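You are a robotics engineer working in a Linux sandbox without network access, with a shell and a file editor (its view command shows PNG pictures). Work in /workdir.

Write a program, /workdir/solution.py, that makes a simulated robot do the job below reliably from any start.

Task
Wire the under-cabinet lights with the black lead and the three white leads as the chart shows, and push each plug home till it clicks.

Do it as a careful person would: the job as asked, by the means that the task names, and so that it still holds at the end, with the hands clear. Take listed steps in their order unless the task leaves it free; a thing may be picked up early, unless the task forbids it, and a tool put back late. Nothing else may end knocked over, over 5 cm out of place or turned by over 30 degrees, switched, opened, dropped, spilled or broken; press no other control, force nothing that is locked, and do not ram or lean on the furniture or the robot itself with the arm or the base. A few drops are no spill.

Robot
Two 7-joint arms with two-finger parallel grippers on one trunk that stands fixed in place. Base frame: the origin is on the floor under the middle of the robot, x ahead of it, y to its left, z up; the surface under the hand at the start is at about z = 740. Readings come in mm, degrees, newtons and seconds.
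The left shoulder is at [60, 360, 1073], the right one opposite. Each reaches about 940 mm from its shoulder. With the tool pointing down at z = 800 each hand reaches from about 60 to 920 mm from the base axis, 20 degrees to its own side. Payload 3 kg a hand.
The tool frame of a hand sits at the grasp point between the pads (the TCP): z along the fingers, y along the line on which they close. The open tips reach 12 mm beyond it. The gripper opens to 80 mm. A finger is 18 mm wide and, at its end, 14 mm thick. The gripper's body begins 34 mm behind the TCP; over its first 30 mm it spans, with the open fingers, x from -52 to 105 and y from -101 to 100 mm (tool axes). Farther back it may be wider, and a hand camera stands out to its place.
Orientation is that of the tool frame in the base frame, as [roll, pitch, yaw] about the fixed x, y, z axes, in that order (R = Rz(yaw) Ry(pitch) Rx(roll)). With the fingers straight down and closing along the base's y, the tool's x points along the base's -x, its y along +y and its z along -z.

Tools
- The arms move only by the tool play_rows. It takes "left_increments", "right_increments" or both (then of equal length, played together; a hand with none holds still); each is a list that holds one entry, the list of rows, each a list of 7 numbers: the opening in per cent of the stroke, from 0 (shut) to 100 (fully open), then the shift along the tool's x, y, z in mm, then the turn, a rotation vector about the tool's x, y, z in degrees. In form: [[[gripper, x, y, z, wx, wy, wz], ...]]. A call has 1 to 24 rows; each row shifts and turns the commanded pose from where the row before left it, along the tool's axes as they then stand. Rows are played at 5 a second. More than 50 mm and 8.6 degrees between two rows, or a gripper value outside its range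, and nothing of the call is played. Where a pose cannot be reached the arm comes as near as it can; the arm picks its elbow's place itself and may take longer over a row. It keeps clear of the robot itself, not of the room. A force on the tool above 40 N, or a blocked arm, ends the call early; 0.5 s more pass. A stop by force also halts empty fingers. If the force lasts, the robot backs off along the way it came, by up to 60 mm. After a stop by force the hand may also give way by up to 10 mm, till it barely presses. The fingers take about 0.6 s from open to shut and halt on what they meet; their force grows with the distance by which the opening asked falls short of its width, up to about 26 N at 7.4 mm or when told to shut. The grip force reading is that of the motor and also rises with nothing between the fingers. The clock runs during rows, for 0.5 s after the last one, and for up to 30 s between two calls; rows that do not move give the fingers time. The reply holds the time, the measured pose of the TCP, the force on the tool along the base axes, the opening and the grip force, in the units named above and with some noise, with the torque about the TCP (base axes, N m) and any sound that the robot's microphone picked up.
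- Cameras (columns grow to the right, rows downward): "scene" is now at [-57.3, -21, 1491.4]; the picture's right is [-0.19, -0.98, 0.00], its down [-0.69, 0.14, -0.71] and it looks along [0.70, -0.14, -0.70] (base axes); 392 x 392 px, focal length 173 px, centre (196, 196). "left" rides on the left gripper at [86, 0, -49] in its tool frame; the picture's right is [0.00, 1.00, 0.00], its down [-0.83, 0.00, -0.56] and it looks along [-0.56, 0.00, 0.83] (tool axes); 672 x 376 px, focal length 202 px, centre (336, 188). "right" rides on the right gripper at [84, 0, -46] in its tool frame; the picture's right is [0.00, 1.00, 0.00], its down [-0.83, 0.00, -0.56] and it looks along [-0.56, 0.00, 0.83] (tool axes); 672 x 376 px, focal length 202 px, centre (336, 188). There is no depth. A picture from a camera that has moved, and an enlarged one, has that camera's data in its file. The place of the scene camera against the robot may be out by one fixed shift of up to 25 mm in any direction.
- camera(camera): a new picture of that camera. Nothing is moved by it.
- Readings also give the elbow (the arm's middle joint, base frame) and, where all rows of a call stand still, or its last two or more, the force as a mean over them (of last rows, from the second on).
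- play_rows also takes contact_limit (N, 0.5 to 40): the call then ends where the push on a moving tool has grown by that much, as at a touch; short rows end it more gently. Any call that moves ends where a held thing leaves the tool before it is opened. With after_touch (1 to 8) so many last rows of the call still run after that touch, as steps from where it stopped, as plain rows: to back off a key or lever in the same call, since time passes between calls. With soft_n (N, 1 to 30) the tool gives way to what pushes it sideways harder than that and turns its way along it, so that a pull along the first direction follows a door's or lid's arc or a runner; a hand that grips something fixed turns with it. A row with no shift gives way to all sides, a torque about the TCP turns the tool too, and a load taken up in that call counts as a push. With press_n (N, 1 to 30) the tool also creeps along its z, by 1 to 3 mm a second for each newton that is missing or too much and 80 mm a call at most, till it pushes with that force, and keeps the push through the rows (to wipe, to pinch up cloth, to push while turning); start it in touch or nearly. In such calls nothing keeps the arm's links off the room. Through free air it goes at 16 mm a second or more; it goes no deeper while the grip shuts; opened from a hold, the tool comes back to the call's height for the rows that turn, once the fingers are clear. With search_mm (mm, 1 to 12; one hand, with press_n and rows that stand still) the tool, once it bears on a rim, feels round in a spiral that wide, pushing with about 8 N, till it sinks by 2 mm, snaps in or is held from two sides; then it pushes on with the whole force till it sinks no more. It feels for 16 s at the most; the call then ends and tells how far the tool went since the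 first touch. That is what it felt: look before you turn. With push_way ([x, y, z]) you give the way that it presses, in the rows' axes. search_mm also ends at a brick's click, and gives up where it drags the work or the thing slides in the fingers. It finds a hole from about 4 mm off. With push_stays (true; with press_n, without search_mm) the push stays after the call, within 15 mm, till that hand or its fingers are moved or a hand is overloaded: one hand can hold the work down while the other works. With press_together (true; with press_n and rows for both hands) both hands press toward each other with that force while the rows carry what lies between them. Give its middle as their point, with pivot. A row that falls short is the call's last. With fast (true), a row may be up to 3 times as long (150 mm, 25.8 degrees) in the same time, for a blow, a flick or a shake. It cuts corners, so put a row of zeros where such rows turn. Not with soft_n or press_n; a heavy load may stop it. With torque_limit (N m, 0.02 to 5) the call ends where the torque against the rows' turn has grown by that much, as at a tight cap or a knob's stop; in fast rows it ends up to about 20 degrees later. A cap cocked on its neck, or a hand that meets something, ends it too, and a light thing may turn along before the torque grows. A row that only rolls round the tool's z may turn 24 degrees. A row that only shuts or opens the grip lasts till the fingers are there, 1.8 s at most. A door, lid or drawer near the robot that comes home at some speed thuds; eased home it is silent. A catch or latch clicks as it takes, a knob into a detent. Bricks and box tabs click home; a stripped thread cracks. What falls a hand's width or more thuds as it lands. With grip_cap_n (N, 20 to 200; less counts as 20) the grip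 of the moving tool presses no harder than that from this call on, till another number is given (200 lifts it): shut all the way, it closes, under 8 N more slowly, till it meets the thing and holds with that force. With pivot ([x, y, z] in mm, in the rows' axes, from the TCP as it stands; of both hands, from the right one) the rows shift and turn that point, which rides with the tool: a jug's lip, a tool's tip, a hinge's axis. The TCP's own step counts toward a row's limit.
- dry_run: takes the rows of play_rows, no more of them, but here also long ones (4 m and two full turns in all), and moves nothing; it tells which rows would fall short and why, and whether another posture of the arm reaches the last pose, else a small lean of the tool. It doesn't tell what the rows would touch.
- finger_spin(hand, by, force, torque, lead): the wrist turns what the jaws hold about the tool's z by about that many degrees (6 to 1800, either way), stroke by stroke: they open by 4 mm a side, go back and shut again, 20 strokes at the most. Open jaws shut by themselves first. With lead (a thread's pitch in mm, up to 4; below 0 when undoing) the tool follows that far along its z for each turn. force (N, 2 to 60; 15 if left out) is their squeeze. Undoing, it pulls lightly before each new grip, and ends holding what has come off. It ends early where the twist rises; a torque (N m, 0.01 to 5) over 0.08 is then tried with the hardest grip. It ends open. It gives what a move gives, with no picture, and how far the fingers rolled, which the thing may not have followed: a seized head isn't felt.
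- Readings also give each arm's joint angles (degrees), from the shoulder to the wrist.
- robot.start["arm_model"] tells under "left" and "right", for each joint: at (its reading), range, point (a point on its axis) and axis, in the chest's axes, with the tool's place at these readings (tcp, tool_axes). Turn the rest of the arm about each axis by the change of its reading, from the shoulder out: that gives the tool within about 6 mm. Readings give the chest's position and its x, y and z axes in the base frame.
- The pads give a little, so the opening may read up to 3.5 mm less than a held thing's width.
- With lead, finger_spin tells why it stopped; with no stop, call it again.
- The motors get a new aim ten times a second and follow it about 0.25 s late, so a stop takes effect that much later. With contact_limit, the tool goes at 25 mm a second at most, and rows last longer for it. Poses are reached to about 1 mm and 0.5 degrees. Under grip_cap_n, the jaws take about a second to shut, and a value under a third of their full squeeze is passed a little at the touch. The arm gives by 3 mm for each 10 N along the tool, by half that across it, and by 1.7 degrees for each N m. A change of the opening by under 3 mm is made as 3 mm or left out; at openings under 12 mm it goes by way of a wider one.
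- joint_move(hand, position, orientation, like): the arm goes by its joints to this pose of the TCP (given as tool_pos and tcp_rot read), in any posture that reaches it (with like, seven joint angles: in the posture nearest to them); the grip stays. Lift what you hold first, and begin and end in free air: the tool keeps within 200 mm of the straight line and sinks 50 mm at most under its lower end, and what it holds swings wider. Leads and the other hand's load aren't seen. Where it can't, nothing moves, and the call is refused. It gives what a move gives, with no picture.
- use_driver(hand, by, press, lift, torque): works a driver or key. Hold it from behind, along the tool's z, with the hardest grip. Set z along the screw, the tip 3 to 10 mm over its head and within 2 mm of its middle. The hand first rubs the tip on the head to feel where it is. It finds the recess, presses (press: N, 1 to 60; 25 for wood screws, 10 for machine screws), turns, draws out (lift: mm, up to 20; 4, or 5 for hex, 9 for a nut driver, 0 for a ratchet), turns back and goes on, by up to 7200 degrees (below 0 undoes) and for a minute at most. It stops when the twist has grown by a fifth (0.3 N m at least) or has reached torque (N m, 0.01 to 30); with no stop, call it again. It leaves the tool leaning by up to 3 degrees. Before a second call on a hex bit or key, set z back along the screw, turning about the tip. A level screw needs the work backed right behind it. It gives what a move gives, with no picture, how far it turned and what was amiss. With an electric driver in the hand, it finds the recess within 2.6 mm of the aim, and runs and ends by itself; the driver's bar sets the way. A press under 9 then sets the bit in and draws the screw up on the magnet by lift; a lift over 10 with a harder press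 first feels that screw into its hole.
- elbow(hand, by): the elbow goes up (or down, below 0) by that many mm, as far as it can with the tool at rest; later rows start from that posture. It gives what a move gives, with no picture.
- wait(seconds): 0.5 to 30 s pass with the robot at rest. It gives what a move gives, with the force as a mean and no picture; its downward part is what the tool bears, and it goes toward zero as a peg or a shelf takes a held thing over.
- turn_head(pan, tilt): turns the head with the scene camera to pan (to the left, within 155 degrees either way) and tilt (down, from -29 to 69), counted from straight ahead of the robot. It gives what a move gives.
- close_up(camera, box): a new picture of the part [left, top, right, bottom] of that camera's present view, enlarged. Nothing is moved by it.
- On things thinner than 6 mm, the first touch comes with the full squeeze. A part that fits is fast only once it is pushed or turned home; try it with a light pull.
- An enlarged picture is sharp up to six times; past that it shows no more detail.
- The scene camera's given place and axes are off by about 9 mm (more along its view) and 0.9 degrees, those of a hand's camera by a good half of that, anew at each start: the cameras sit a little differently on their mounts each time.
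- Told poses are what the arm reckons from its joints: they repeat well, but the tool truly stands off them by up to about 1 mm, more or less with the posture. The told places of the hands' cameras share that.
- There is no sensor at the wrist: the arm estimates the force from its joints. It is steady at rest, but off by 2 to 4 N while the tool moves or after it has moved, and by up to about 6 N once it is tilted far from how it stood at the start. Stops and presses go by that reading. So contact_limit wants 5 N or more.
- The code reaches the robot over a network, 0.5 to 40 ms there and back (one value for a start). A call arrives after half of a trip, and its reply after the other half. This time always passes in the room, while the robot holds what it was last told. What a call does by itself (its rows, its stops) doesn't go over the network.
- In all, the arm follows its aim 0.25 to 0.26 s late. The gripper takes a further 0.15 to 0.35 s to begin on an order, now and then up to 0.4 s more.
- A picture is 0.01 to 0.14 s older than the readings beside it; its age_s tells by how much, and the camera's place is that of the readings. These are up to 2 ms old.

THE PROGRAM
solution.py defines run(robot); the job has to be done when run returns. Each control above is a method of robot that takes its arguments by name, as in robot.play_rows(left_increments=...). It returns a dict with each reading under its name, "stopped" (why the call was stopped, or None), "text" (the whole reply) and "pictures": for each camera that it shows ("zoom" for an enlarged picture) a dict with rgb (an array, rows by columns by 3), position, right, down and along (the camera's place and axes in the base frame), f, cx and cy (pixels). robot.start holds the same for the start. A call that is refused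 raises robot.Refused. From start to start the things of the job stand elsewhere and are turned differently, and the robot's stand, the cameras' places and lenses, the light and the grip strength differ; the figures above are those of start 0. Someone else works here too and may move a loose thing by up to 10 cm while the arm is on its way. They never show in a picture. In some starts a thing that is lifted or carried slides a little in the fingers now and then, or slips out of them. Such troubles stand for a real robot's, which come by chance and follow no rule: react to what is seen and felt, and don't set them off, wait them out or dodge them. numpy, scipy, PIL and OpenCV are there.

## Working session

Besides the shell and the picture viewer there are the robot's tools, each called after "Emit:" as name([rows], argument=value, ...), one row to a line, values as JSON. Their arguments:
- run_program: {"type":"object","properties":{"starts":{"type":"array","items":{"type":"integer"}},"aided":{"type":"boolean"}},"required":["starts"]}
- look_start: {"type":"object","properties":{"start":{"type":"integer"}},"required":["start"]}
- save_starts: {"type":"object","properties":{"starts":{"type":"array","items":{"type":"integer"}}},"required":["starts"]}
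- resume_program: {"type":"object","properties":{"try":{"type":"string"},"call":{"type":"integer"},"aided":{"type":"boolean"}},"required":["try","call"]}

Start 0 reads:
time_s: 0.0
left_tool_pos: [533.5, 289.8, 1085.9]
left_tcp_rot: [-180.0, 0.0, -180.0]
left_wrist_force: [0.0, 0.0, 0.0]
left_torque: [0.0, 0.0, 0.0]
left_gripper_width: 79.9
left_grip_force: 0.0
left_joint angles: [2.3, -12.5, 5.7, 130.3, 1.4, 62.1, 7.3]
left_elbow: [72.1, 351.0, 1399.1]
right_tool_pos: [600.7, -243.4, 1044.0]
right_tcp_rot: [-179.9, 0.0, 179.8]
right_wrist_force: [0.0, 0.0, 0.0]
right_torque: [0.0, 0.0, 0.0]
right_gripper_width: 79.9
right_grip_force: 0.1
right_joint angles: [7.3, 2.5, 4.9, 119.6, -0.3, 58.0, 12.6]
right_elbow: [154.2, -340.9, 1384.9]
chest position: [0.0, 0.0, 1072.8]
chest axes: [[1.0, -0.0002, 0.0], [0.0002, 1.0, 0.0], [0.0, 0.0, 1.0]]
head pan, tilt: [-11.1, 44.4]
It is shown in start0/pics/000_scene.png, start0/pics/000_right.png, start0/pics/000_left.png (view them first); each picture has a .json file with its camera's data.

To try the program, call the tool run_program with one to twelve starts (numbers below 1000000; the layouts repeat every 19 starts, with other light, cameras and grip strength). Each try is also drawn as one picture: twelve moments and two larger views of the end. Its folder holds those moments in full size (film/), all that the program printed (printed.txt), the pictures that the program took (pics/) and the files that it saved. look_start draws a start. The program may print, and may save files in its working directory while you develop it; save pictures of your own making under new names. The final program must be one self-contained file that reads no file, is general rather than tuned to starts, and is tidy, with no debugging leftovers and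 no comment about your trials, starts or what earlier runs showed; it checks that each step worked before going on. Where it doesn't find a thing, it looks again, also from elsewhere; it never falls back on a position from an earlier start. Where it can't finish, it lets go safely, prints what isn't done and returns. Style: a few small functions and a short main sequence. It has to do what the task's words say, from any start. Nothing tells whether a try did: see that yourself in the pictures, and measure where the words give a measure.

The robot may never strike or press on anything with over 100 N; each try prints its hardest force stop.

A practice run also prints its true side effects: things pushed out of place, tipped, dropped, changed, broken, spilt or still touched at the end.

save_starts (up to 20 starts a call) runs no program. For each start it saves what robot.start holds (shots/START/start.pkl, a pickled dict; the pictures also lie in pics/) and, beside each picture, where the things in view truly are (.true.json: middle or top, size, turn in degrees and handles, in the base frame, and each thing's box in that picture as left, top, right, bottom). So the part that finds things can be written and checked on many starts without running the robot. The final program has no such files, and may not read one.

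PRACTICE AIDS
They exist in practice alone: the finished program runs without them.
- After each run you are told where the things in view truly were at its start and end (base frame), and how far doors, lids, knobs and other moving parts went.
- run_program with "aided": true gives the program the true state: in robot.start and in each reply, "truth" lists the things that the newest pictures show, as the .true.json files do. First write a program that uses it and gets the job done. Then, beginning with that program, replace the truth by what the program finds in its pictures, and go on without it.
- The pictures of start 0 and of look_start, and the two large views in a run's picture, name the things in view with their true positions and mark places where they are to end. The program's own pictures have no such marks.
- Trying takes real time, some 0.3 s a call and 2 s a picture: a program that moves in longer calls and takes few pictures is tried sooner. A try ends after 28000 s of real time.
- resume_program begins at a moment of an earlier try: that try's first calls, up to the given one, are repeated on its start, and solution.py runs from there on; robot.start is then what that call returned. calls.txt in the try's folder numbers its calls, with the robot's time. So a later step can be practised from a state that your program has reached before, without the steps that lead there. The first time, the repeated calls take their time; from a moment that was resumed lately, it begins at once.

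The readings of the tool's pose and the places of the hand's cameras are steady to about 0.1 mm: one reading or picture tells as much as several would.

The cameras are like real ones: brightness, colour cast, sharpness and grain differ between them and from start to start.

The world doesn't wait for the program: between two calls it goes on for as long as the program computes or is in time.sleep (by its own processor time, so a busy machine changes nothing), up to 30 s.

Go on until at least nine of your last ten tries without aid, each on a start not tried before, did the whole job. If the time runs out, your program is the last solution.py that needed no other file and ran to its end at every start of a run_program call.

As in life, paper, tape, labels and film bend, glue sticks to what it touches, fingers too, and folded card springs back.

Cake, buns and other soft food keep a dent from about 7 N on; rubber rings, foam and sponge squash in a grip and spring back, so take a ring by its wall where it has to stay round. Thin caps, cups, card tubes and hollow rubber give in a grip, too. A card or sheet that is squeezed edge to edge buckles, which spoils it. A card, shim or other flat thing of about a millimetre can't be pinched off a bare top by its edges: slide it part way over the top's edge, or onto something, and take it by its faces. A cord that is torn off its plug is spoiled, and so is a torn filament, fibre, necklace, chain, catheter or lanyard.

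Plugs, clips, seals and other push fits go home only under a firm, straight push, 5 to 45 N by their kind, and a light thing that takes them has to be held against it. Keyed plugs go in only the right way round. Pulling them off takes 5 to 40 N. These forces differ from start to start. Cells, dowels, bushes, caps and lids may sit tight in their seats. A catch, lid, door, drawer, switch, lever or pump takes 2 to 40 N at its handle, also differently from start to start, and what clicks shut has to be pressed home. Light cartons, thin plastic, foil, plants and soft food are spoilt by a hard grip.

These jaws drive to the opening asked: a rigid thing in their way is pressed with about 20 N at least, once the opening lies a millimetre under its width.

```bash
cd /workdir; ls -laR . | head -50; cat start0/pics/*.json; nproc; free -g; python3 -V
```

```text
.:
total 16
drwxr-xr-x  4 agent agent 4096 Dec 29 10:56 .
drwxr-xr-x 22 root  root  4096 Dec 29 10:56 ..
drwxr-xr-x  2 agent agent 4096 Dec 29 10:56 pics
drwxr-xr-x  3 agent agent 4096 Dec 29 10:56 start0

./pics:
total 8
drwxr-xr-x 2 agent agent 4096 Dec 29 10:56 .
drwxr-xr-x 4 agent agent 4096 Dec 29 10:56 ..

./start0:
total 12
drwxr-xr-x 3 agent agent 4096 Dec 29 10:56 .
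drwxr-xr-x 4 agent agent 4096 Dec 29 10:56 ..
drwxr-xr-x 2 agent agent 4096 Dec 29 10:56 pics

./start0/pics:
total 1060
drwxr-xr-x 2 agent agent   4096 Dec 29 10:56 .
drwxr-xr-x 3 agent agent   4096 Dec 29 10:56 ..
-rw-r--r-- 1 agent agent    192 Jan  1  1970 000_left.json
-rw-r--r-- 1 agent agent 378803 Jan  1  1970 000_left.png
-rw-r--r-- 1 agent agent    196 Jan  1  1970 000_right.json
-rw-r--r-- 1 agent agent 394132 Jan  1  1970 000_right.png
-rw-r--r-- 1 agent agent    194 Jan  1  1970 000_scene.json
-rw-r--r-- 1 agent agent 283889 Jan  1  1970 000_scene.png
{"position": [447.2, 290.4, 1134.4], "right": [-0.0005, 1.0, -0.0001], "down": [0.8271, 0.0004, 0.562], "along": [0.562, 0.0002, -0.8271], "f": 202.5, "cx": 336.0, "cy": 188.0, "age_s": 0.018}{"position": [516.7, -242.5, 1090.7], "right": [0.0033, 1.0, -0.0005], "down": [0.8273, -0.0024, 0.5618], "along": [0.5618, -0.0022, -0.8274], "f": 202.5, "cx": 336.0, "cy": 188.0, "age_s": 0.026}{"position": [-57.3, -21.0, 1491.4], "right": [-0.1934, -0.9811, 0.0], "down": [-0.6868, 0.1354, -0.7142], "along": [0.7007, -0.1381, -0.7], "f": 172.9, "cx": 196.0, "cy": 196.0, "age_s": 0.028}2
               total        used        free      shared  buff/cache   available
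Mem:               3           0           3           0           0           3
Swap:              0           0           0
Python 3.13.15
```

View /workdir/start0/pics/000_scene.png

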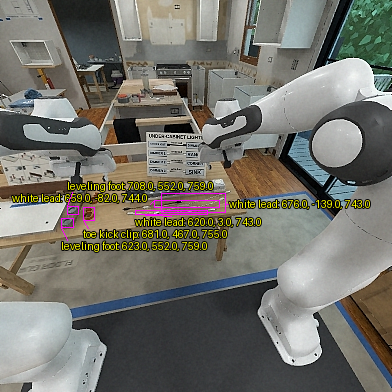

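View /workdir/start0/pics/000_right.png

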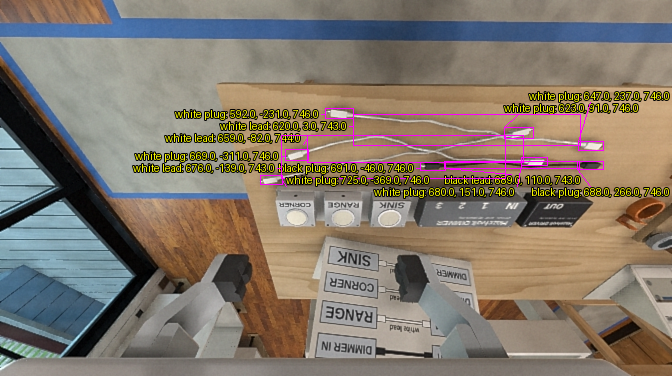

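View /workdir/start0/pics/000_left.png

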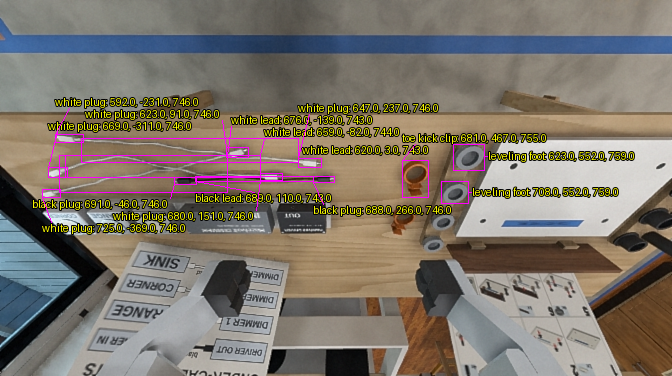

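Emit:
save_starts(starts=[0,1,2,3,4,5,6,7,8,9,10,11,12,13,14,15,16,17,18])

```text
shots/0: start.pkl, pics/000_scene.true.json, pics/000_right.true.json, pics/000_left.true.json
shots/1: start.pkl, pics/000_scene.true.json, pics/000_right.true.json, pics/000_left.true.json
shots/2: start.pkl, pics/000_scene.true.json, pics/000_right.true.json, pics/000_left.true.json
shots/3: start.pkl, pics/000_scene.true.json, pics/000_right.true.json, pics/000_left.true.json
shots/4: start.pkl, pics/000_scene.true.json, pics/000_right.true.json, pics/000_left.true.json
shots/5: start.pkl, pics/000_scene.true.json, pics/000_right.true.json, pics/000_left.true.json
shots/6: start.pkl, pics/000_scene.true.json, pics/000_right.true.json, pics/000_left.true.json
shots/7: start.pkl, pics/000_scene.true.json, pics/000_right.true.json, pics/000_left.true.json
shots/8: start.pkl, pics/000_scene.true.json, pics/000_right.true.json, pics/000_left.true.json
shots/9: start.pkl, pics/000_scene.true.json, pics/000_right.true.json, pics/000_left.true.json
shots/10: start.pkl, pics/000_scene.true.json, pics/000_right.true.json, pics/000_left.true.json
shots/11: start.pkl, pics/000_scene.true.json, pics/000_right.true.json, pics/000_left.true.json
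shots/12: start.pkl, pics/000_scene.true.json, pics/000_right.true.json, pics/000_left.true.json
shots/13: start.pkl, pics/000_scene.true.json, pics/000_right.true.json, pics/000_left.true.json
shots/14: start.pkl, pics/000_scene.true.json, pics/000_right.true.json, pics/000_left.true.json
shots/15: start.pkl, pics/000_scene.true.json, pics/000_right.true.json, pics/000_left.true.json
shots/16: start.pkl, pics/000_scene.true.json, pics/000_right.true.json, pics/000_left.true.json
shots/17: start.pkl, pics/000_scene.true.json, pics/000_right.true.json, pics/000_left.true.json
shots/18: start.pkl, pics/000_scene.true.json, pics/000_right.true.json, pics/000_left.true.json
```

```bash
cd /workdir; ls shots/0 shots/0/pics; cat shots/0/pics/000_right.true.json; echo; cat shots/0/pics/000_scene.true.json; echo; python3 -c "
import pickle
d=pickle.load(open('shots/0/start.pkl','rb'))
for k,v in d.items():
    if k=='pictures':
        for c,p in v.items(): print(c,{a:(b if a!='rgb' else b.shape) for a,b in p.items()})
    else: print(k,repr(v))
"; pip list 2>/dev/null
```

```text
shots/0:
pics
start.pkl

shots/0/pics:
000_left.json
000_left.png
000_left.true.json
000_right.json
000_right.png
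000_right.true.json
000_scene.json
000_scene.png
000_scene.true.json
{"time_s": 0.0, "things": [{"name": "black lead", "centre": [689.0, 110.0, 743.0], "corners": [[691.0, -24.0, 746.0], [688.0, 244.0, 746.0], [688.0, 244.0, 746.0], [691.0, -24.0, 746.0]], "top_z": 746.0, "box": [444, 161, 579, 168]}, {"name": "black plug", "centre": [688.0, 266.0, 746.0], "size": [12.0, 12.0, 48.0], "yaw": 23.0, "tilt": 90, "foot_top_z": [740.0, 752.0], "box": [577, 161, 603, 169]}, {"name": "black plug", "centre": [691.0, -46.0, 746.0], "size": [12.0, 12.0, 48.0], "yaw": 93.0, "tilt": 90, "foot_top_z": [740.0, 752.0], "box": [420, 162, 445, 170]}, {"name": "white lead", "centre": [659.0, -82.0, 744.0], "corners": [[680.0, 129.0, 746.0], [680.0, 129.0, 746.0], [662.0, -291.0, 746.0], [662.0, -291.0, 746.0]], "top_z": 746.0, "box": [307, 135, 523, 162]}, {"name": "white plug", "centre": [680.0, 151.0, 746.0], "size": [12.0, 12.0, 48.0], "yaw": 140.0, "tilt": 90, "foot_top_z": [740.0, 752.0], "box": [521, 157, 547, 165]}, {"name": "white plug", "centre": [669.0, -311.0, 746.0], "size": [12.0, 12.0, 48.0], "yaw": -164.0, "tilt": 90, "foot_top_z": [740.0, 752.0], "box": [285, 149, 308, 160]}, {"name": "white lead", "centre": [676.0, -139.0, 743.0], "corners": [[720.0, -348.0, 746.0], [629.0, 70.0, 746.0], [629.0, 70.0, 746.0], [720.0, -348.0, 746.0]], "top_z": 746.0, "box": [281, 135, 505, 178]}, {"name": "white plug", "centre": [623.0, 91.0, 746.0], "size": [12.0, 12.0, 48.0], "yaw": -75.0, "tilt": 89, "foot_top_z": [740.0, 752.0], "box": [504, 127, 533, 138]}, {"name": "white plug", "centre": [725.0, -369.0, 746.0], "size": [12.0, 12.0, 48.0], "yaw": 79.0, "tilt": 90, "foot_top_z": [740.0, 752.0], "box": [260, 175, 282, 184]}, {"name": "white lead", "centre": [620.0, 3.0, 743.0], "corners":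 [[644.0, 216.0, 746.0], [644.0, 216.0, 746.0], [595.0, -209.0, 746.0], [595.0, -209.0, 746.0]], "top_z": 746.0, "box": [353, 114, 580, 145]}, {"name": "white plug", "centre": [647.0, 237.0, 746.0], "size": [12.0, 12.0, 48.0], "yaw": -99.0, "tilt": 90, "foot_top_z": [740.0, 752.0], "box": [578, 141, 603, 150]}, {"name": "white plug", "centre": [592.0, -231.0, 746.0], "size": [12.0, 12.0, 48.0], "yaw": 84.0, "tilt": 90, "foot_top_z": [740.0, 752.0], "box": [325, 108, 353, 118]}, {"name": "toe kick clip", "centre": [681.0, 467.0, 755.0], "size": [51.0, 74.0, 30.0], "yaw": -80.0, "tilt": 0, "foot_top_z": [740.0, 770.0]}, {"name": "leveling foot", "centre": [623.0, 552.0, 759.0], "size": [51.0, 51.0, 38.0], "yaw": -90.0, "tilt": 0, "foot_top_z": [740.0, 778.0]}, {"name": "leveling foot", "centre": [708.0, 552.0, 759.0], "size": [51.0, 51.0, 38.0], "yaw": -90.0, "tilt": 0, "foot_top_z": [740.0, 778.0]}]}
{"time_s": 0.0, "things": [{"name": "black lead", "centre": [689.0, 110.0, 743.0], "corners": [[691.0, -24.0, 746.0], [688.0, 244.0, 746.0], [688.0, 244.0, 746.0], [691.0, -24.0, 746.0]], "top_z": 746.0}, {"name": "black plug", "centre": [688.0, 266.0, 746.0], "size": [12.0, 12.0, 48.0], "yaw": 23.0, "tilt": 90, "foot_top_z": [740.0, 752.0]}, {"name": "black plug", "centre": [691.0, -46.0, 746.0], "size": [12.0, 12.0, 48.0], "yaw": 93.0, "tilt": 90, "foot_top_z": [740.0, 752.0]}, {"name": "white lead", "centre": [659.0, -82.0, 744.0], "corners": [[680.0, 129.0, 746.0], [680.0, 129.0, 746.0], [662.0, -291.0, 746.0], [662.0, -291.0, 746.0]], "top_z": 746.0, "box": [154, 200, 219, 207]}, {"name": "white plug", "centre": [680.0, 151.0, 746.0], "size": [12.0, 12.0, 48.0], "yaw": 140.0, "tilt": 90, "foot_top_z": [740.0, 752.0]}, {"name": "white plug", "centre": [669.0, -311.0, 746.0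], "size": [12.0, 12.0, 48.0], "yaw": -164.0, "tilt": 90, "foot_top_z": [740.0, 752.0]}, {"name": "white lead", "centre": [676.0, -139.0, 743.0], "corners": [[720.0, -348.0, 746.0], [629.0, 70.0, 746.0], [629.0, 70.0, 746.0], [720.0, -348.0, 746.0]], "top_z": 746.0, "box": [161, 193, 225, 212]}, {"name": "white plug", "centre": [623.0, 91.0, 746.0], "size": [12.0, 12.0, 48.0], "yaw": -75.0, "tilt": 89, "foot_top_z": [740.0, 752.0]}, {"name": "white plug", "centre": [725.0, -369.0, 746.0], "size": [12.0, 12.0, 48.0], "yaw": 79.0, "tilt": 90, "foot_top_z": [740.0, 752.0]}, {"name": "white lead", "centre": [620.0, 3.0, 743.0], "corners": [[644.0, 216.0, 746.0], [644.0, 216.0, 746.0], [595.0, -209.0, 746.0], [595.0, -209.0, 746.0]], "top_z": 746.0, "box": [135, 210, 207, 214]}, {"name": "white plug", "centre": [647.0, 237.0, 746.0], "size": [12.0, 12.0, 48.0], "yaw": -99.0, "tilt": 90, "foot_top_z": [740.0, 752.0]}, {"name": "white plug", "centre": [592.0, -231.0, 746.0], "size": [12.0, 12.0, 48.0], "yaw": 84.0, "tilt": 90, "foot_top_z": [740.0, 752.0]}, {"name": "toe kick clip", "centre": [681.0, 467.0, 755.0], "size": [51.0, 74.0, 30.0], "yaw": -80.0, "tilt": 0, "foot_top_z": [740.0, 770.0], "box": [83, 207, 94, 220]}, {"name": "leveling foot", "centre": [623.0, 552.0, 759.0], "size": [51.0, 51.0, 38.0], "yaw": -90.0, "tilt": 0, "foot_top_z": [740.0, 778.0], "box": [61, 218, 73, 227]}, {"name": "leveling foot", "centre": [708.0, 552.0, 759.0], "size": [51.0, 51.0, 38.0], "yaw": -90.0, "tilt": 0, "foot_top_z": [740.0, 778.0], "box": [67, 206, 78, 214]}]}
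stopped None
text 'time_s: 0.0\nleft_tool_pos: [533.5, 289.8, 1085.9]\nleft_tcp_rot: [-180.0, 0.0, -180.0]\nleft_wrist_force: [0.0, 0.0, 0.0]\nleft_torque: [0.0, 0.0, 0.0]\nleft_gripper_width: 79.9\nleft_grip_force: 0.0\nleft_joint angles: [2.3, -12.5, 5.7, 130.3, 1.4, 62.1, 7.3]\nleft_elbow: [72.1, 351.0, 1399.1]\nright_tool_pos: [600.7, -243.4, 1044.0]\nright_tcp_rot: [-179.9, 0.0, 179.8]\nright_wrist_force: [0.0, 0.0, 0.0]\nright_torque: [0.0, 0.0, 0.0]\nright_gripper_width: 79.9\nright_grip_force: 0.1\nright_joint angles: [7.3, 2.5, 4.9, 119.6, -0.3, 58.0, 12.6]\nright_elbow: [154.2, -340.9, 1384.9]\nchest position: [0.0, 0.0, 1072.8]\nchest axes: [[1.0, -0.0002, 0.0], [0.0002, 1.0, 0.0], [0.0, 0.0, 1.0]]\nhead pan, tilt: [-11.1, 44.4]'
time_s 0.0
left_tool_pos [533.5, 289.8, 1085.9]
left_tcp_rot [-180.0, 0.0, -180.0]
left_wrist_force [0.0, 0.0, 0.0]
left_torque [0.0, 0.0, 0.0]
left_gripper_width 79.9
left_grip_force 0.0
left_joint angles [2.3, -12.5, 5.7, 130.3, 1.4, 62.1, 7.3]
left_elbow [72.1, 351.0, 1399.1]
right_tool_pos [600.7, -243.4, 1044.0]
right_tcp_rot [-179.9, 0.0, 179.8]
right_wrist_force [0.0, 0.0, 0.0]
right_torque [0.0, 0.0, 0.0]
right_gripper_width 79.9
right_grip_force 0.1
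right_joint angles [7.3, 2.5, 4.9, 119.6, -0.3, 58.0, 12.6]
right_elbow [154.2, -340.9, 1384.9]
chest position [0.0, 0.0, 1072.8]
chest axes [[1.0, -0.0002, 0.0], [0.0002, 1.0, 0.0], [0.0, 0.0, 1.0]]
head pan, tilt [-11.1, 44.4]
scene {'position': array([ -57.3,  -21. , 1491.4]), 'right': array([-0.1934, -0.9811,  0.    ]), 'down': array([-0.6868,  0.1354, -0.7142]), 'along': array([ 0.7007, -0.1381, -0.7   ]), 'f': 172.9, 'cx': 196.0, 'cy': 196.0, 'age_s': 0.028, 'rgb': (392, 392, 3)}
right {'position': array([ 516.7, -242.5, 1090.7]), 'right': array([ 3.3e-03,  1.0e+00, -5.0e-04]), 'down': array([ 0.8273, -0.0024,  0.5618]), 'along': array([ 0.5618, -0.0022, -0.8274]), 'f': 202.5, 'cx': 336.0, 'cy': 188.0, 'age_s': 0.026, 'rgb': (376, 672, 3)}
left {'position': array([ 447.2,  290.4, 1134.4]), 'right': array([-5.e-04,  1.e+00, -1.e-04]), 'down': array([8.271e-01, 4.000e-04, 5.620e-01]), 'along': array([ 5.620e-01,  2.000e-04, -8.271e-01]), 'f': 202.5, 'cx': 336.0, 'cy': 188.0, 'age_s': 0.018, 'rgb': (376, 672, 3)}
arm_model {'left': {'at': [2.34, -12.47, 5.72, 130.27, 1.43, 62.14, 7.26], 'range': [[-164.0, 164.0], [-99.0, 99.0], [-164.0, 164.0], [6.0, 174.0], [-164.0, 164.0], [-33.0, 179.0], [-209.0, 119.0]], 'point': [[60.0, 360.0, 0.0], [60.0, 360.0, 0.0], [-8.2, 362.8, 308.5], [71.6, 351.3, 326.3], [446.3, 301.4, 219.8], [446.3, 301.4, 219.8], [533.6, 290.2, 112.8]], 'axis': [[0.0, 0.0, -1.0], [0.0409, 0.9992, 0.0], [0.2157, -0.0088, -0.9764], [0.138, 0.9902, 0.0215], [-0.877, 0.112, 0.4673], [0.1264, 0.992, -0.0006], [0.0, 0.0006, 1.0]], 'slides': [False, False, False, False, False, False, False], 'tcp': [533.6, 290.2, 12.8], 'tool_axes': [[-1.0, 0.0, 0.0], [0.0, 1.0, -0.0006], [0.0, -0.0006, -1.0]]}, 'right': {'at': [7.3, 2.47, 4.95, 119.61, -0.32, 57.96, 12.62],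 'range': [[-164.0, 164.0], [-99.0, 99.0], [-164.0, 164.0], [6.0, 174.0], [-164.0, 164.0], [-33.0, 179.0], [-209.0, 119.0]], 'point': [[60.0, -360.0, 0.0], [60.0, -360.0, 0.0], [73.5, -358.3, 315.7], [154.1, -340.8, 312.2], [514.8, -261.9, 178.2], [514.8, -261.9, 178.2], [600.7, -243.1, 71.1]], 'axis': [[0.0, 0.0, 1.0], [-0.1271, 0.9919, 0.0], [0.0428, 0.0055, 0.9991], [-0.2122, 0.9772, 0.0037], [0.8277, 0.1817, -0.531], [-0.215, 0.9766, -0.001], [-0.0004, -0.0011, -1.0]], 'slides': [False, False, False, False, False, False, False], 'tcp': [600.6, -243.2, -28.9], 'tool_axes': [[-1.0, 0.0036, 0.0004], [0.0036, 1.0, -0.0011], [-0.0004, -0.0011, -1.0]]}}
```

```bash
cd /workdir; mkdir -p v; python3 -c "
import numpy, scipy, cv2, PIL; print(numpy.__version__, scipy.__version__, cv2.__version__, PIL.__version__)
import pickle, numpy as np
ims=[]
for s in range(19):
    d=pickle.load(open(f'shots/{s}/start.pkl','rb'))
    p=d['pictures']
    im=p['scene']['rgb'].copy()
    cv2.putText(im,str(s),(5,25),0,1,(255,255,0),2)
    ims.append(im)
    print(s,d['left_tool_pos'],d['right_tool_pos'],d['left_tcp_rot'],d['right_tcp_rot'],d['head pan, tilt'],d['chest position'],p['scene']['f'],p['left']['f'],p['right']['f'],p['scene']['position'])
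ims.append(ims[0]*0)
for k in range(2):
    sub=ims[k*12:(k+1)*12]
    g=np.vstack([np.hstack(sub[i:i+4]) for i in range(0,len(sub),4)])
    cv2.imwrite(f'v/scenes{k}.png',g[...,::-1])
"; python3 -c "import matplotlib" ; python3 -c "import mujoco"; python3 -c "import torch"; python3 -c "import sklearn"; fc-list | head; which gcc g++ cc
```

```text
2.3.5 1.16.1 4.12.0 12.3.0
0 [533.5, 289.8, 1085.9] [600.7, -243.4, 1044.0] [-180.0, 0.0, -180.0] [-179.9, 0.0, 179.8] [-11.1, 44.4] [0.0, 0.0, 1072.8] 172.9 202.5 202.5 [ -57.3  -21.  1491.4]
1 [479.8, 202.3, 1027.8] [516.1, -222.1, 1043.7] [180.0, -0.2, 180.0] [180.0, 0.0, -180.0] [-4.8, 51.6] [-0.1, -0.1, 1073.0] 185.5 202.5 202.5 [ -65.3   -8.3 1478.4]
2 [544.8, 216.5, 1041.3] [608.5, -180.6, 1064.4] [180.0, 0.0, 179.9] [180.0, -0.1, -180.0] [-4.2, 45.0] [0.1, -0.0, 1073.0] 171.5 202.5 202.5 [ -56.3   -8.  1490.3]
3 [501.1, 160.5, 1111.2] [641.3, -206.7, 1100.0] [180.0, 0.0, -180.0] [179.9, -0.1, 179.9] [-2.0, 36.2] [0.0, -0.0, 1073.0] 198.1 202.5 202.5 [ -46.2   -4.  1507.8]
4 [553.0, 221.4, 1092.0] [560.6, -243.1, 1105.4] [179.9, 0.0, -180.0] [180.0, 0.0, -180.0] [-0.5, 50.5] [-0.1, 0.0, 1073.1] 173.8 202.5 202.5 [-6.3500e+01 -8.0000e-01  1.4802e+03]
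5 [628.9, 281.4, 1021.7] [567.0, -237.6, 1056.2] [180.0, 0.0, 180.0] [180.0, 0.0, -180.0] [-1.2, 44.1] [-0.1, -0.0, 1073.1] 148.5 202.5 202.5 [ -54.9   -2.2 1492. ]
6 [601.6, 232.0, 1033.6] [615.2, -196.4, 1026.4] [-180.0, 0.0, -180.0] [-180.0, 0.0, -180.0] [4.8, 38.8] [0.1, -0.0, 1072.9] 190.8 202.5 202.5 [ -49.2    9.7 1502.3]
7 [487.5, 249.0, 1013.9] [596.3, -249.5, 1084.3] [-180.0, 0.0, 179.9] [180.0, 0.0, 180.0] [5.4, 40.0] [-0.2, 0.2, 1073.1] 153.2 202.5 202.5 [ -50.6   10.6 1499.9]
8 [540.0, 226.6, 1071.5] [570.7, -187.3, 1062.4] [-180.0, 0.0, 179.9] [180.0, 0.0, 180.0] [0.8, 43.2] [0.2, 0.1, 1072.9] 151.2 202.5 202.5 [ -53.7    1.5 1493.7]
9 [529.5, 234.5, 1086.7] [603.7, -261.2, 1114.4] [180.0, 0.0, 180.0] [-180.0, 0.0, -180.0] [4.2, 52.8] [0.2, 0.2, 1073.0] 198.3 202.5 202.5 [ -67.2    7.1 1476.3]
10 [457.0, 269.3, 1090.0] [502.9, -161.9, 1080.4] [-180.0, 0.1, 179.9] [180.0, 0.0, -180.0] [5.9, 42.3] [0.0, 0.2, 1072.9] 202.3 202.5 202.5 [ -53.2   11.4 1495.6]
11 [529.6, 187.7, 1022.8] [559.6, -218.3, 1113.7] [180.0, 0.1, 179.9] [-180.0, 0.0, -180.0] [-4.6, 43.7] [-0.0, 0.0, 1073.1] 147.7 202.5 202.5 [ -54.7   -8.8 1492.7]
12 [501.2, 264.2, 1037.3] [551.2, -203.7, 1047.5] [180.0, 0.0, 179.9] [180.0, 0.0, 180.0] [5.4, 41.1] [0.1, -0.1, 1073.1] 192.5 202.5 202.5 [ -51.8   10.8 1497.9]
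13 [580.7, 196.3, 1046.3] [513.7, -231.5, 1108.3] [-180.0, 0.0, -179.9] [180.0, 0.0, -180.0] [-0.4, 42.3] [0.1, -0.0, 1073.0] 183.9 202.5 202.5 [-5.2700e+01 -7.0000e-01  1.4955e+03]
14 [574.6, 198.0, 1074.0] [517.5, -260.8, 1085.8] [-180.0, 0.0, -180.0] [180.0, 0.0, 179.9] [-3.9, 44.2] [0.0, 0.1, 1073.0] 181.3 202.5 202.5 [ -55.2   -7.4 1491.9]
15 [558.4, 280.6, 1065.5] [625.8, -239.5, 1067.0] [-180.0, 0.0, 180.0] [180.0, 0.0, 180.0] [-4.8, 45.1] [0.0, -0.1, 1073.0] 155.9 202.5 202.5 [ -56.4   -9.1 1490.2]
16 [580.9, 298.7, 1093.2] [550.7, -201.7, 1038.5] [-180.0, -0.1, -179.8] [180.0, 0.1, 180.0] [-3.1, 43.9] [-0.0, 0.2, 1072.9] 146.3 202.5 202.5 [ -54.7   -6.  1492.4]
17 [577.2, 189.1, 1015.1] [474.0, -215.6, 1109.0] [-180.0, 0.0, -180.0] [179.8, -0.1, -180.0] [-3.5, 47.5] [-0.2, -0.1, 1073.2] 181.9 202.5 202.5 [ -59.4   -6.3 1485.6]
18 [544.1, 177.5, 1088.7] [534.4, -199.6, 1064.4] [-180.0, 0.0, -180.0] [-180.0, 0.0, -180.0] [4.2, 34.8] [-0.1, -0.0, 1073.2] 202.0 202.5 202.5 [ -45.1    8.7 1510.5]Traceback (most recent call last):
  File "<string>", line 1, in <module>
    import matplotlib
ModuleNotFoundError: No module named 'matplotlib'
Traceback (most recent call last):
  File "<string>", line 1, in <module>
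    import torch
ModuleNotFoundError: No module named 'torch'
Traceback (most recent call last):
  File "<string>", line 1, in <module>
    import sklearn
ModuleNotFoundError: No module named 'sklearn'
bash: fc-list: command not found
which: no gcc in (/usr/local/sbin:/usr/local/bin:/usr/sbin:/usr/bin:/sbin:/bin)
which: no g++ in (/usr/local/sbin:/usr/local/bin:/usr/sbin:/usr/bin:/sbin:/bin)
which: no cc in (/usr/local/sbin:/usr/local/bin:/usr/sbin:/usr/bin:/sbin:/bin)
```

View /workdir/v/scenes0.png

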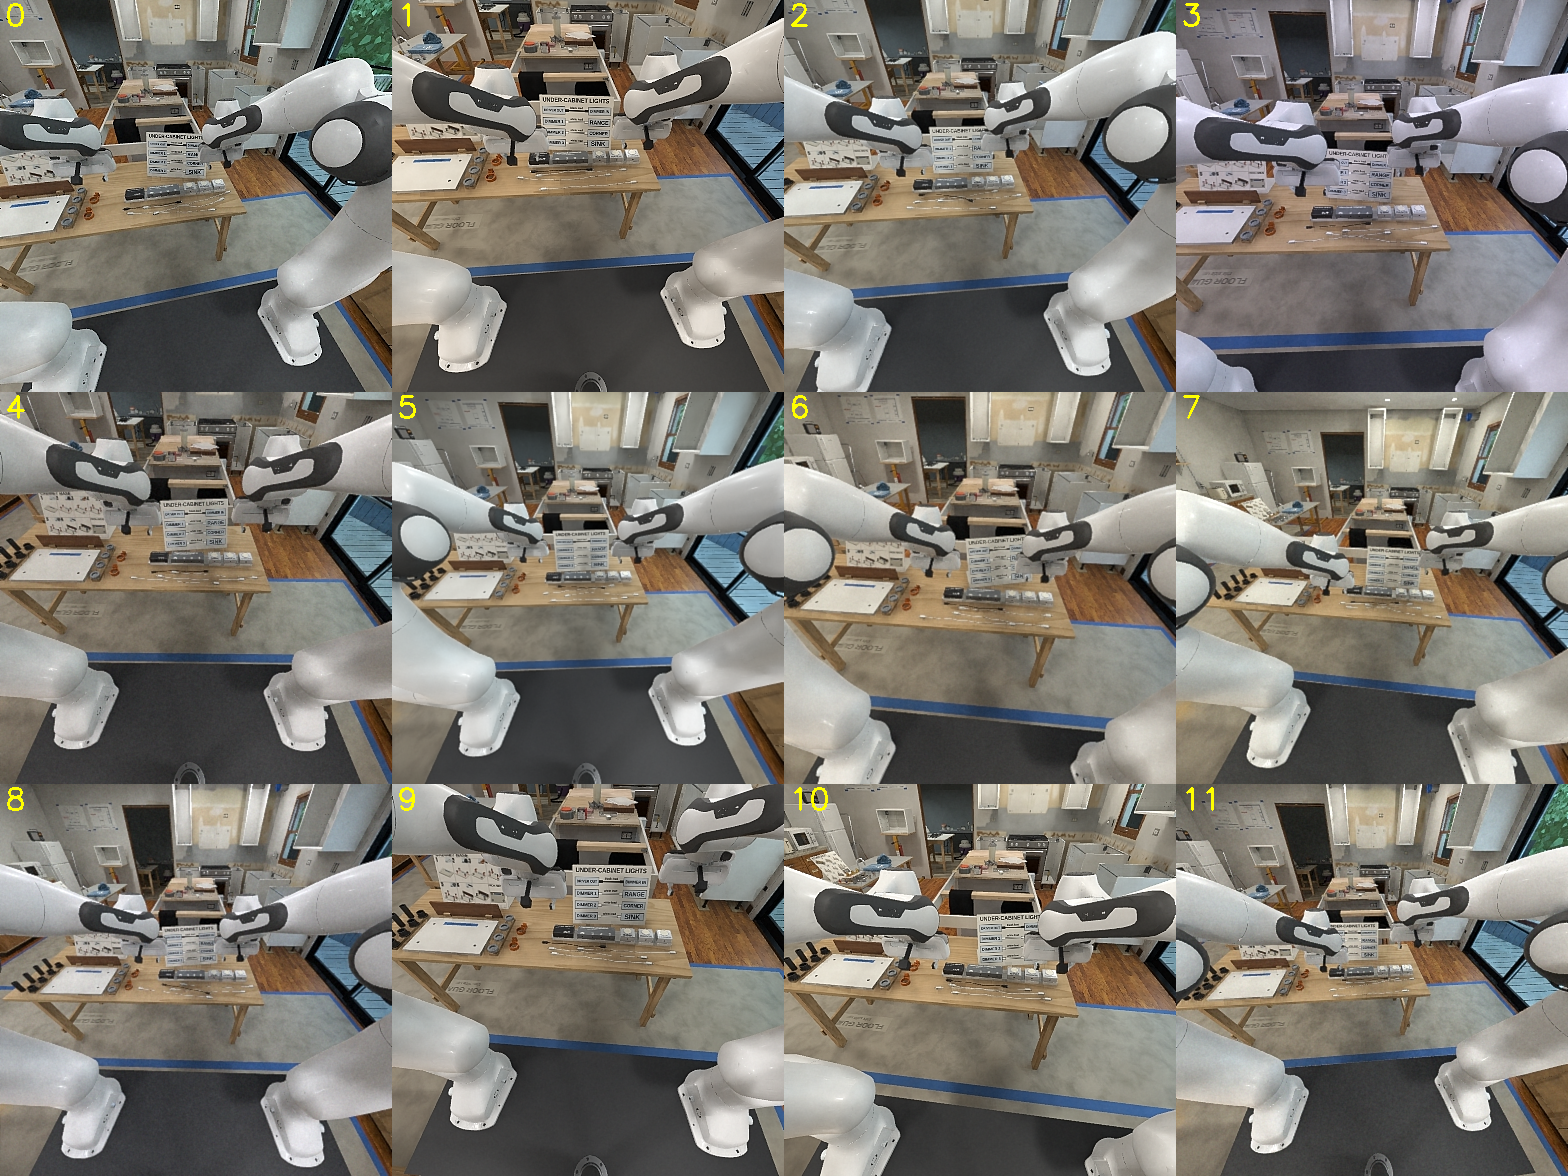

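```bash
cd /workdir; cat > util.py <<'EOF'
import numpy as np, cv2, pickle, json
def ortho(p, z, x0=500, x1=950, y0=-450, y1=400, s=1.0):
    # rows: x decreasing, columns: y decreasing
    ys = y1 - (np.arange(int((y1-y0)*s))+.5)/s
    xs = x1 - (np.arange(int((x1-x0)*s))+.5)/s
    Y,X = np.meshgrid(ys,xs)
    P = np.stack([X,Y,np.full_like(X,z)],-1)-np.asarray(p['position'])
    d = P@np.asarray(p['along'])
    u = p['cx']+p['f']*(P@np.asarray(p['right']))/d-.5
    v = p['cy']+p['f']*(P@np.asarray(p['down']))/d-.5
    u[d<=0]=-1
    return cv2.remap(p['rgb'],u.astype('f4'),v.astype('f4'),cv2.INTER_CUBIC)
def grid(ims,n):
    ims=list(ims)
    h=max(i.shape[0] for i in ims); w=max(i.shape[1] for i in ims)
    ims=[cv2.copyMakeBorder(i if i.ndim==3 else np.dstack([i]*3),0,h-i.shape[0],0,w-i.shape[1],cv2.BORDER_CONSTANT) for i in ims]
    while len(ims)%n: ims.append(ims[0]*0)
    return np.vstack([np.hstack(ims[i:i+n]) for i in range(0,len(ims),n)])
def save(name,im): cv2.imwrite('/workdir/v/'+name+'.png', im[...,::-1] if im.ndim==3 else im)
EOF
python3 -c "
from util import *
ims=[]
for s in range(19):
    d=pickle.load(open(f'shots/{s}/start.pkl','rb'))
    im=ortho(d['pictures']['right'],745,s=0.75)
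    cv2.putText(im,str(s),(5,25),0,1,(255,255,0),2)
    ims.append(im)
    t=json.load(open(f'shots/{s}/pics/000_right.true.json'))
    print(s,[(x['name'][0],x['centre']) for x in t['things'] if 'plug' in x['name']])
save('o0',grid(ims[:9],3));save('o1',grid(ims[9:],3))
"
```

```text
0 [('b', [688.0, 266.0, 746.0]), ('b', [691.0, -46.0, 746.0]), ('w', [680.0, 151.0, 746.0]), ('w', [669.0, -311.0, 746.0]), ('w', [623.0, 91.0, 746.0]), ('w', [725.0, -369.0, 746.0]), ('w', [647.0, 237.0, 746.0]), ('w', [592.0, -231.0, 746.0])]
1 [('b', [707.0, 245.0, 746.0]), ('b', [707.0, -66.0, 746.0]), ('w', [574.0, 181.0, 746.0]), ('w', [596.0, -290.0, 746.0]), ('w', [660.0, 308.0, 746.0]), ('w', [657.0, -161.0, 746.0]), ('w', [674.0, 212.0, 746.0]), ('w', [693.0, -257.0, 746.0])]
2 [('b', [717.0, 274.0, 746.0]), ('b', [648.0, -26.0, 746.0]), ('w', [657.0, 151.0, 746.0]), ('w', [672.0, -320.0, 746.0]), ('w', [657.0, 285.0, 746.0]), ('w', [718.0, -183.0, 746.0]), ('w', [614.0, 320.0, 746.0]), ('w', [581.0, -150.0, 746.0])]
3 [('b', [696.0, 275.0, 746.0]), ('b', [719.0, -36.0, 746.0]), ('w', [666.0, 83.0, 746.0]), ('w', [687.0, -388.0, 746.0]), ('w', [649.0, 163.0, 746.0]), ('w', [578.0, -303.0, 746.0]), ('w', [598.0, 336.0, 746.0]), ('w', [648.0, -133.0, 746.0])]
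4 [('b', [678.0, 237.0, 746.0]), ('b', [690.0, -73.0, 746.0]), ('w', [677.0, 116.0, 746.0]), ('w', [641.0, -354.0, 746.0]), ('w', [644.0, 195.0, 746.0]), ('w', [627.0, -276.0, 746.0]), ('w', [629.0, 343.0, 746.0]), ('w', [594.0, -127.0, 746.0])]
5 [('b', [706.0, 169.0, 746.0]), ('b', [685.0, -142.0, 746.0]), ('w', [615.0, 108.0, 746.0]), ('w', [614.0, -359.0, 746.0]), ('w', [638.0, 256.0, 746.0]), ('w', [708.0, -210.0, 746.0]), ('w', [574.0, 194.0, 746.0]), ('w', [588.0, -277.0, 746.0])]
6 [('b', [715.0, 249.0, 746.0]), ('b', [699.0, -62.0, 746.0]), ('w', [688.0, 154.0, 746.0]), ('w', [673.0, -318.0, 746.0]), ('w', [645.0, 178.0, 746.0]), ('w', [595.0, -291.0, 746.0]), ('w', [604.0, 351.0, 746.0]), ('w', [594.0, -120.0, 746.0])]
7 [('b', [680.0, 214.0, 746.0]), ('b', [706.0, -97.0, 746.0]), ('w', [660.0, 108.0, 746.0]), ('w', [603.0, -358.0, 746.0]), ('w', [628.0, 228.0, 746.0]), ('w', [669.0, -241.0, 746.0]), ('w', [662.0, 281.0, 746.0]), ('w', [702.0, -189.0, 746.0])]
8 [('b', [699.0, 224.0, 746.0]), ('b', [627.0, -78.0, 746.0]), ('w', [705.0, 90.0, 746.0]), ('w', [695.0, -381.0, 746.0]), ('w', [656.0, 159.0, 746.0]), ('w', [644.0, -313.0, 746.0]), ('w', [657.0, 378.0, 746.0]), ('w', [589.0, -88.0, 746.0])]
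9 [('b', [716.0, 311.0, 746.0]), ('b', [709.0, 0.0, 746.0]), ('w', [681.0, 114.0, 746.0]), ('w', [692.0, -357.0, 746.0]), ('w', [671.0, 264.0, 746.0]), ('w', [645.0, -207.0, 746.0]), ('w', [636.0, 244.0, 746.0]), ('w', [607.0, -227.0, 746.0])]
10 [('b', [762.0, 282.0, 746.0]), ('b', [750.0, -29.0, 746.0]), ('w', [724.0, 254.0, 747.0]), ('w', [715.0, -215.0, 746.0]), ('w', [671.0, 227.0, 746.0]), ('w', [679.0, -245.0, 746.0]), ('w', [695.0, 321.0, 746.0]), ('w', [736.0, -148.0, 746.0])]
11 [('b', [721.0, 164.0, 746.0]), ('b', [717.0, -148.0, 746.0]), ('w', [690.0, 131.0, 746.0]), ('w', [700.0, -340.0, 746.0]), ('w', [631.0, 235.0, 746.0]), ('w', [706.0, -230.0, 746.0]), ('w', [576.0, 210.0, 746.0]), ('w', [586.0, -262.0, 746.0])]
12 [('b', [744.0, 285.0, 746.0]), ('b', [756.0, -26.0, 746.0]), ('w', [711.0, 160.0, 746.0]), ('w', [663.0, -309.0, 746.0]), ('w', [707.0, 300.0, 746.0]), ('w', [743.0, -171.0, 746.0]), ('w', [702.0, 375.0, 746.0]), ('w', [644.0, -93.0, 746.0])]
13 [('b', [682.0, 275.0, 746.0]), ('b', [700.0, -35.0, 746.0]), ('w', [685.0, 106.0, 747.0]), ('w', [657.0, -360.0, 746.0]), ('w', [722.0, 91.0, 746.0]), ('w', [714.0, -378.0, 746.0]), ('w', [640.0, 273.0, 746.0]), ('w', [701.0, -194.0, 746.0])]
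14 [('b', [694.0, 240.0, 746.0]), ('b', [708.0, -71.0, 746.0]), ('w', [672.0, 167.0, 746.0]), ('w', [684.0, -304.0, 746.0]), ('w', [659.0, 177.0, 746.0]), ('w', [629.0, -286.0, 746.0]), ('w', [605.0, 242.0, 746.0]), ('w', [734.0, -199.0, 746.0])]
15 [('b', [694.0, 255.0, 746.0]), ('b', [713.0, -55.0, 746.0]), ('w', [678.0, 115.0, 746.0]), ('w', [700.0, -356.0, 746.0]), ('w', [620.0, 157.0, 746.0]), ('w', [629.0, -315.0, 746.0]), ('w', [613.0, 254.0, 746.0]), ('w', [575.0, -216.0, 746.0])]
16 [('b', [695.0, 209.0, 746.0]), ('b', [709.0, -100.0, 746.0]), ('w', [655.0, 111.0, 746.0]), ('w', [623.0, -360.0, 746.0]), ('w', [683.0, 106.0, 748.0]), ('w', [716.0, -364.0, 746.0]), ('w', [692.0, 357.0, 746.0]), ('w', [590.0, -103.0, 746.0])]
17 [('b', [673.0, 222.0, 746.0]), ('b', [701.0, -88.0, 746.0]), ('w', [721.0, 182.0, 746.0]), ('w', [717.0, -290.0, 746.0]), ('w', [721.0, 311.0, 746.0]), ('w', [646.0, -154.0, 746.0]), ('w', [614.0, 336.0, 746.0]), ('w', [591.0, -135.0, 746.0])]
18 [('b', [707.0, 267.0, 746.0]), ('b', [717.0, -45.0, 746.0]), ('w', [673.0, 219.0, 746.0]), ('w', [663.0, -252.0, 746.0]), ('w', [639.0, 193.0, 746.0]), ('w', [623.0, -279.0, 746.0]), ('w', [625.0, 346.0, 746.0]), ('w', [611.0, -125.0, 746.0])]
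```

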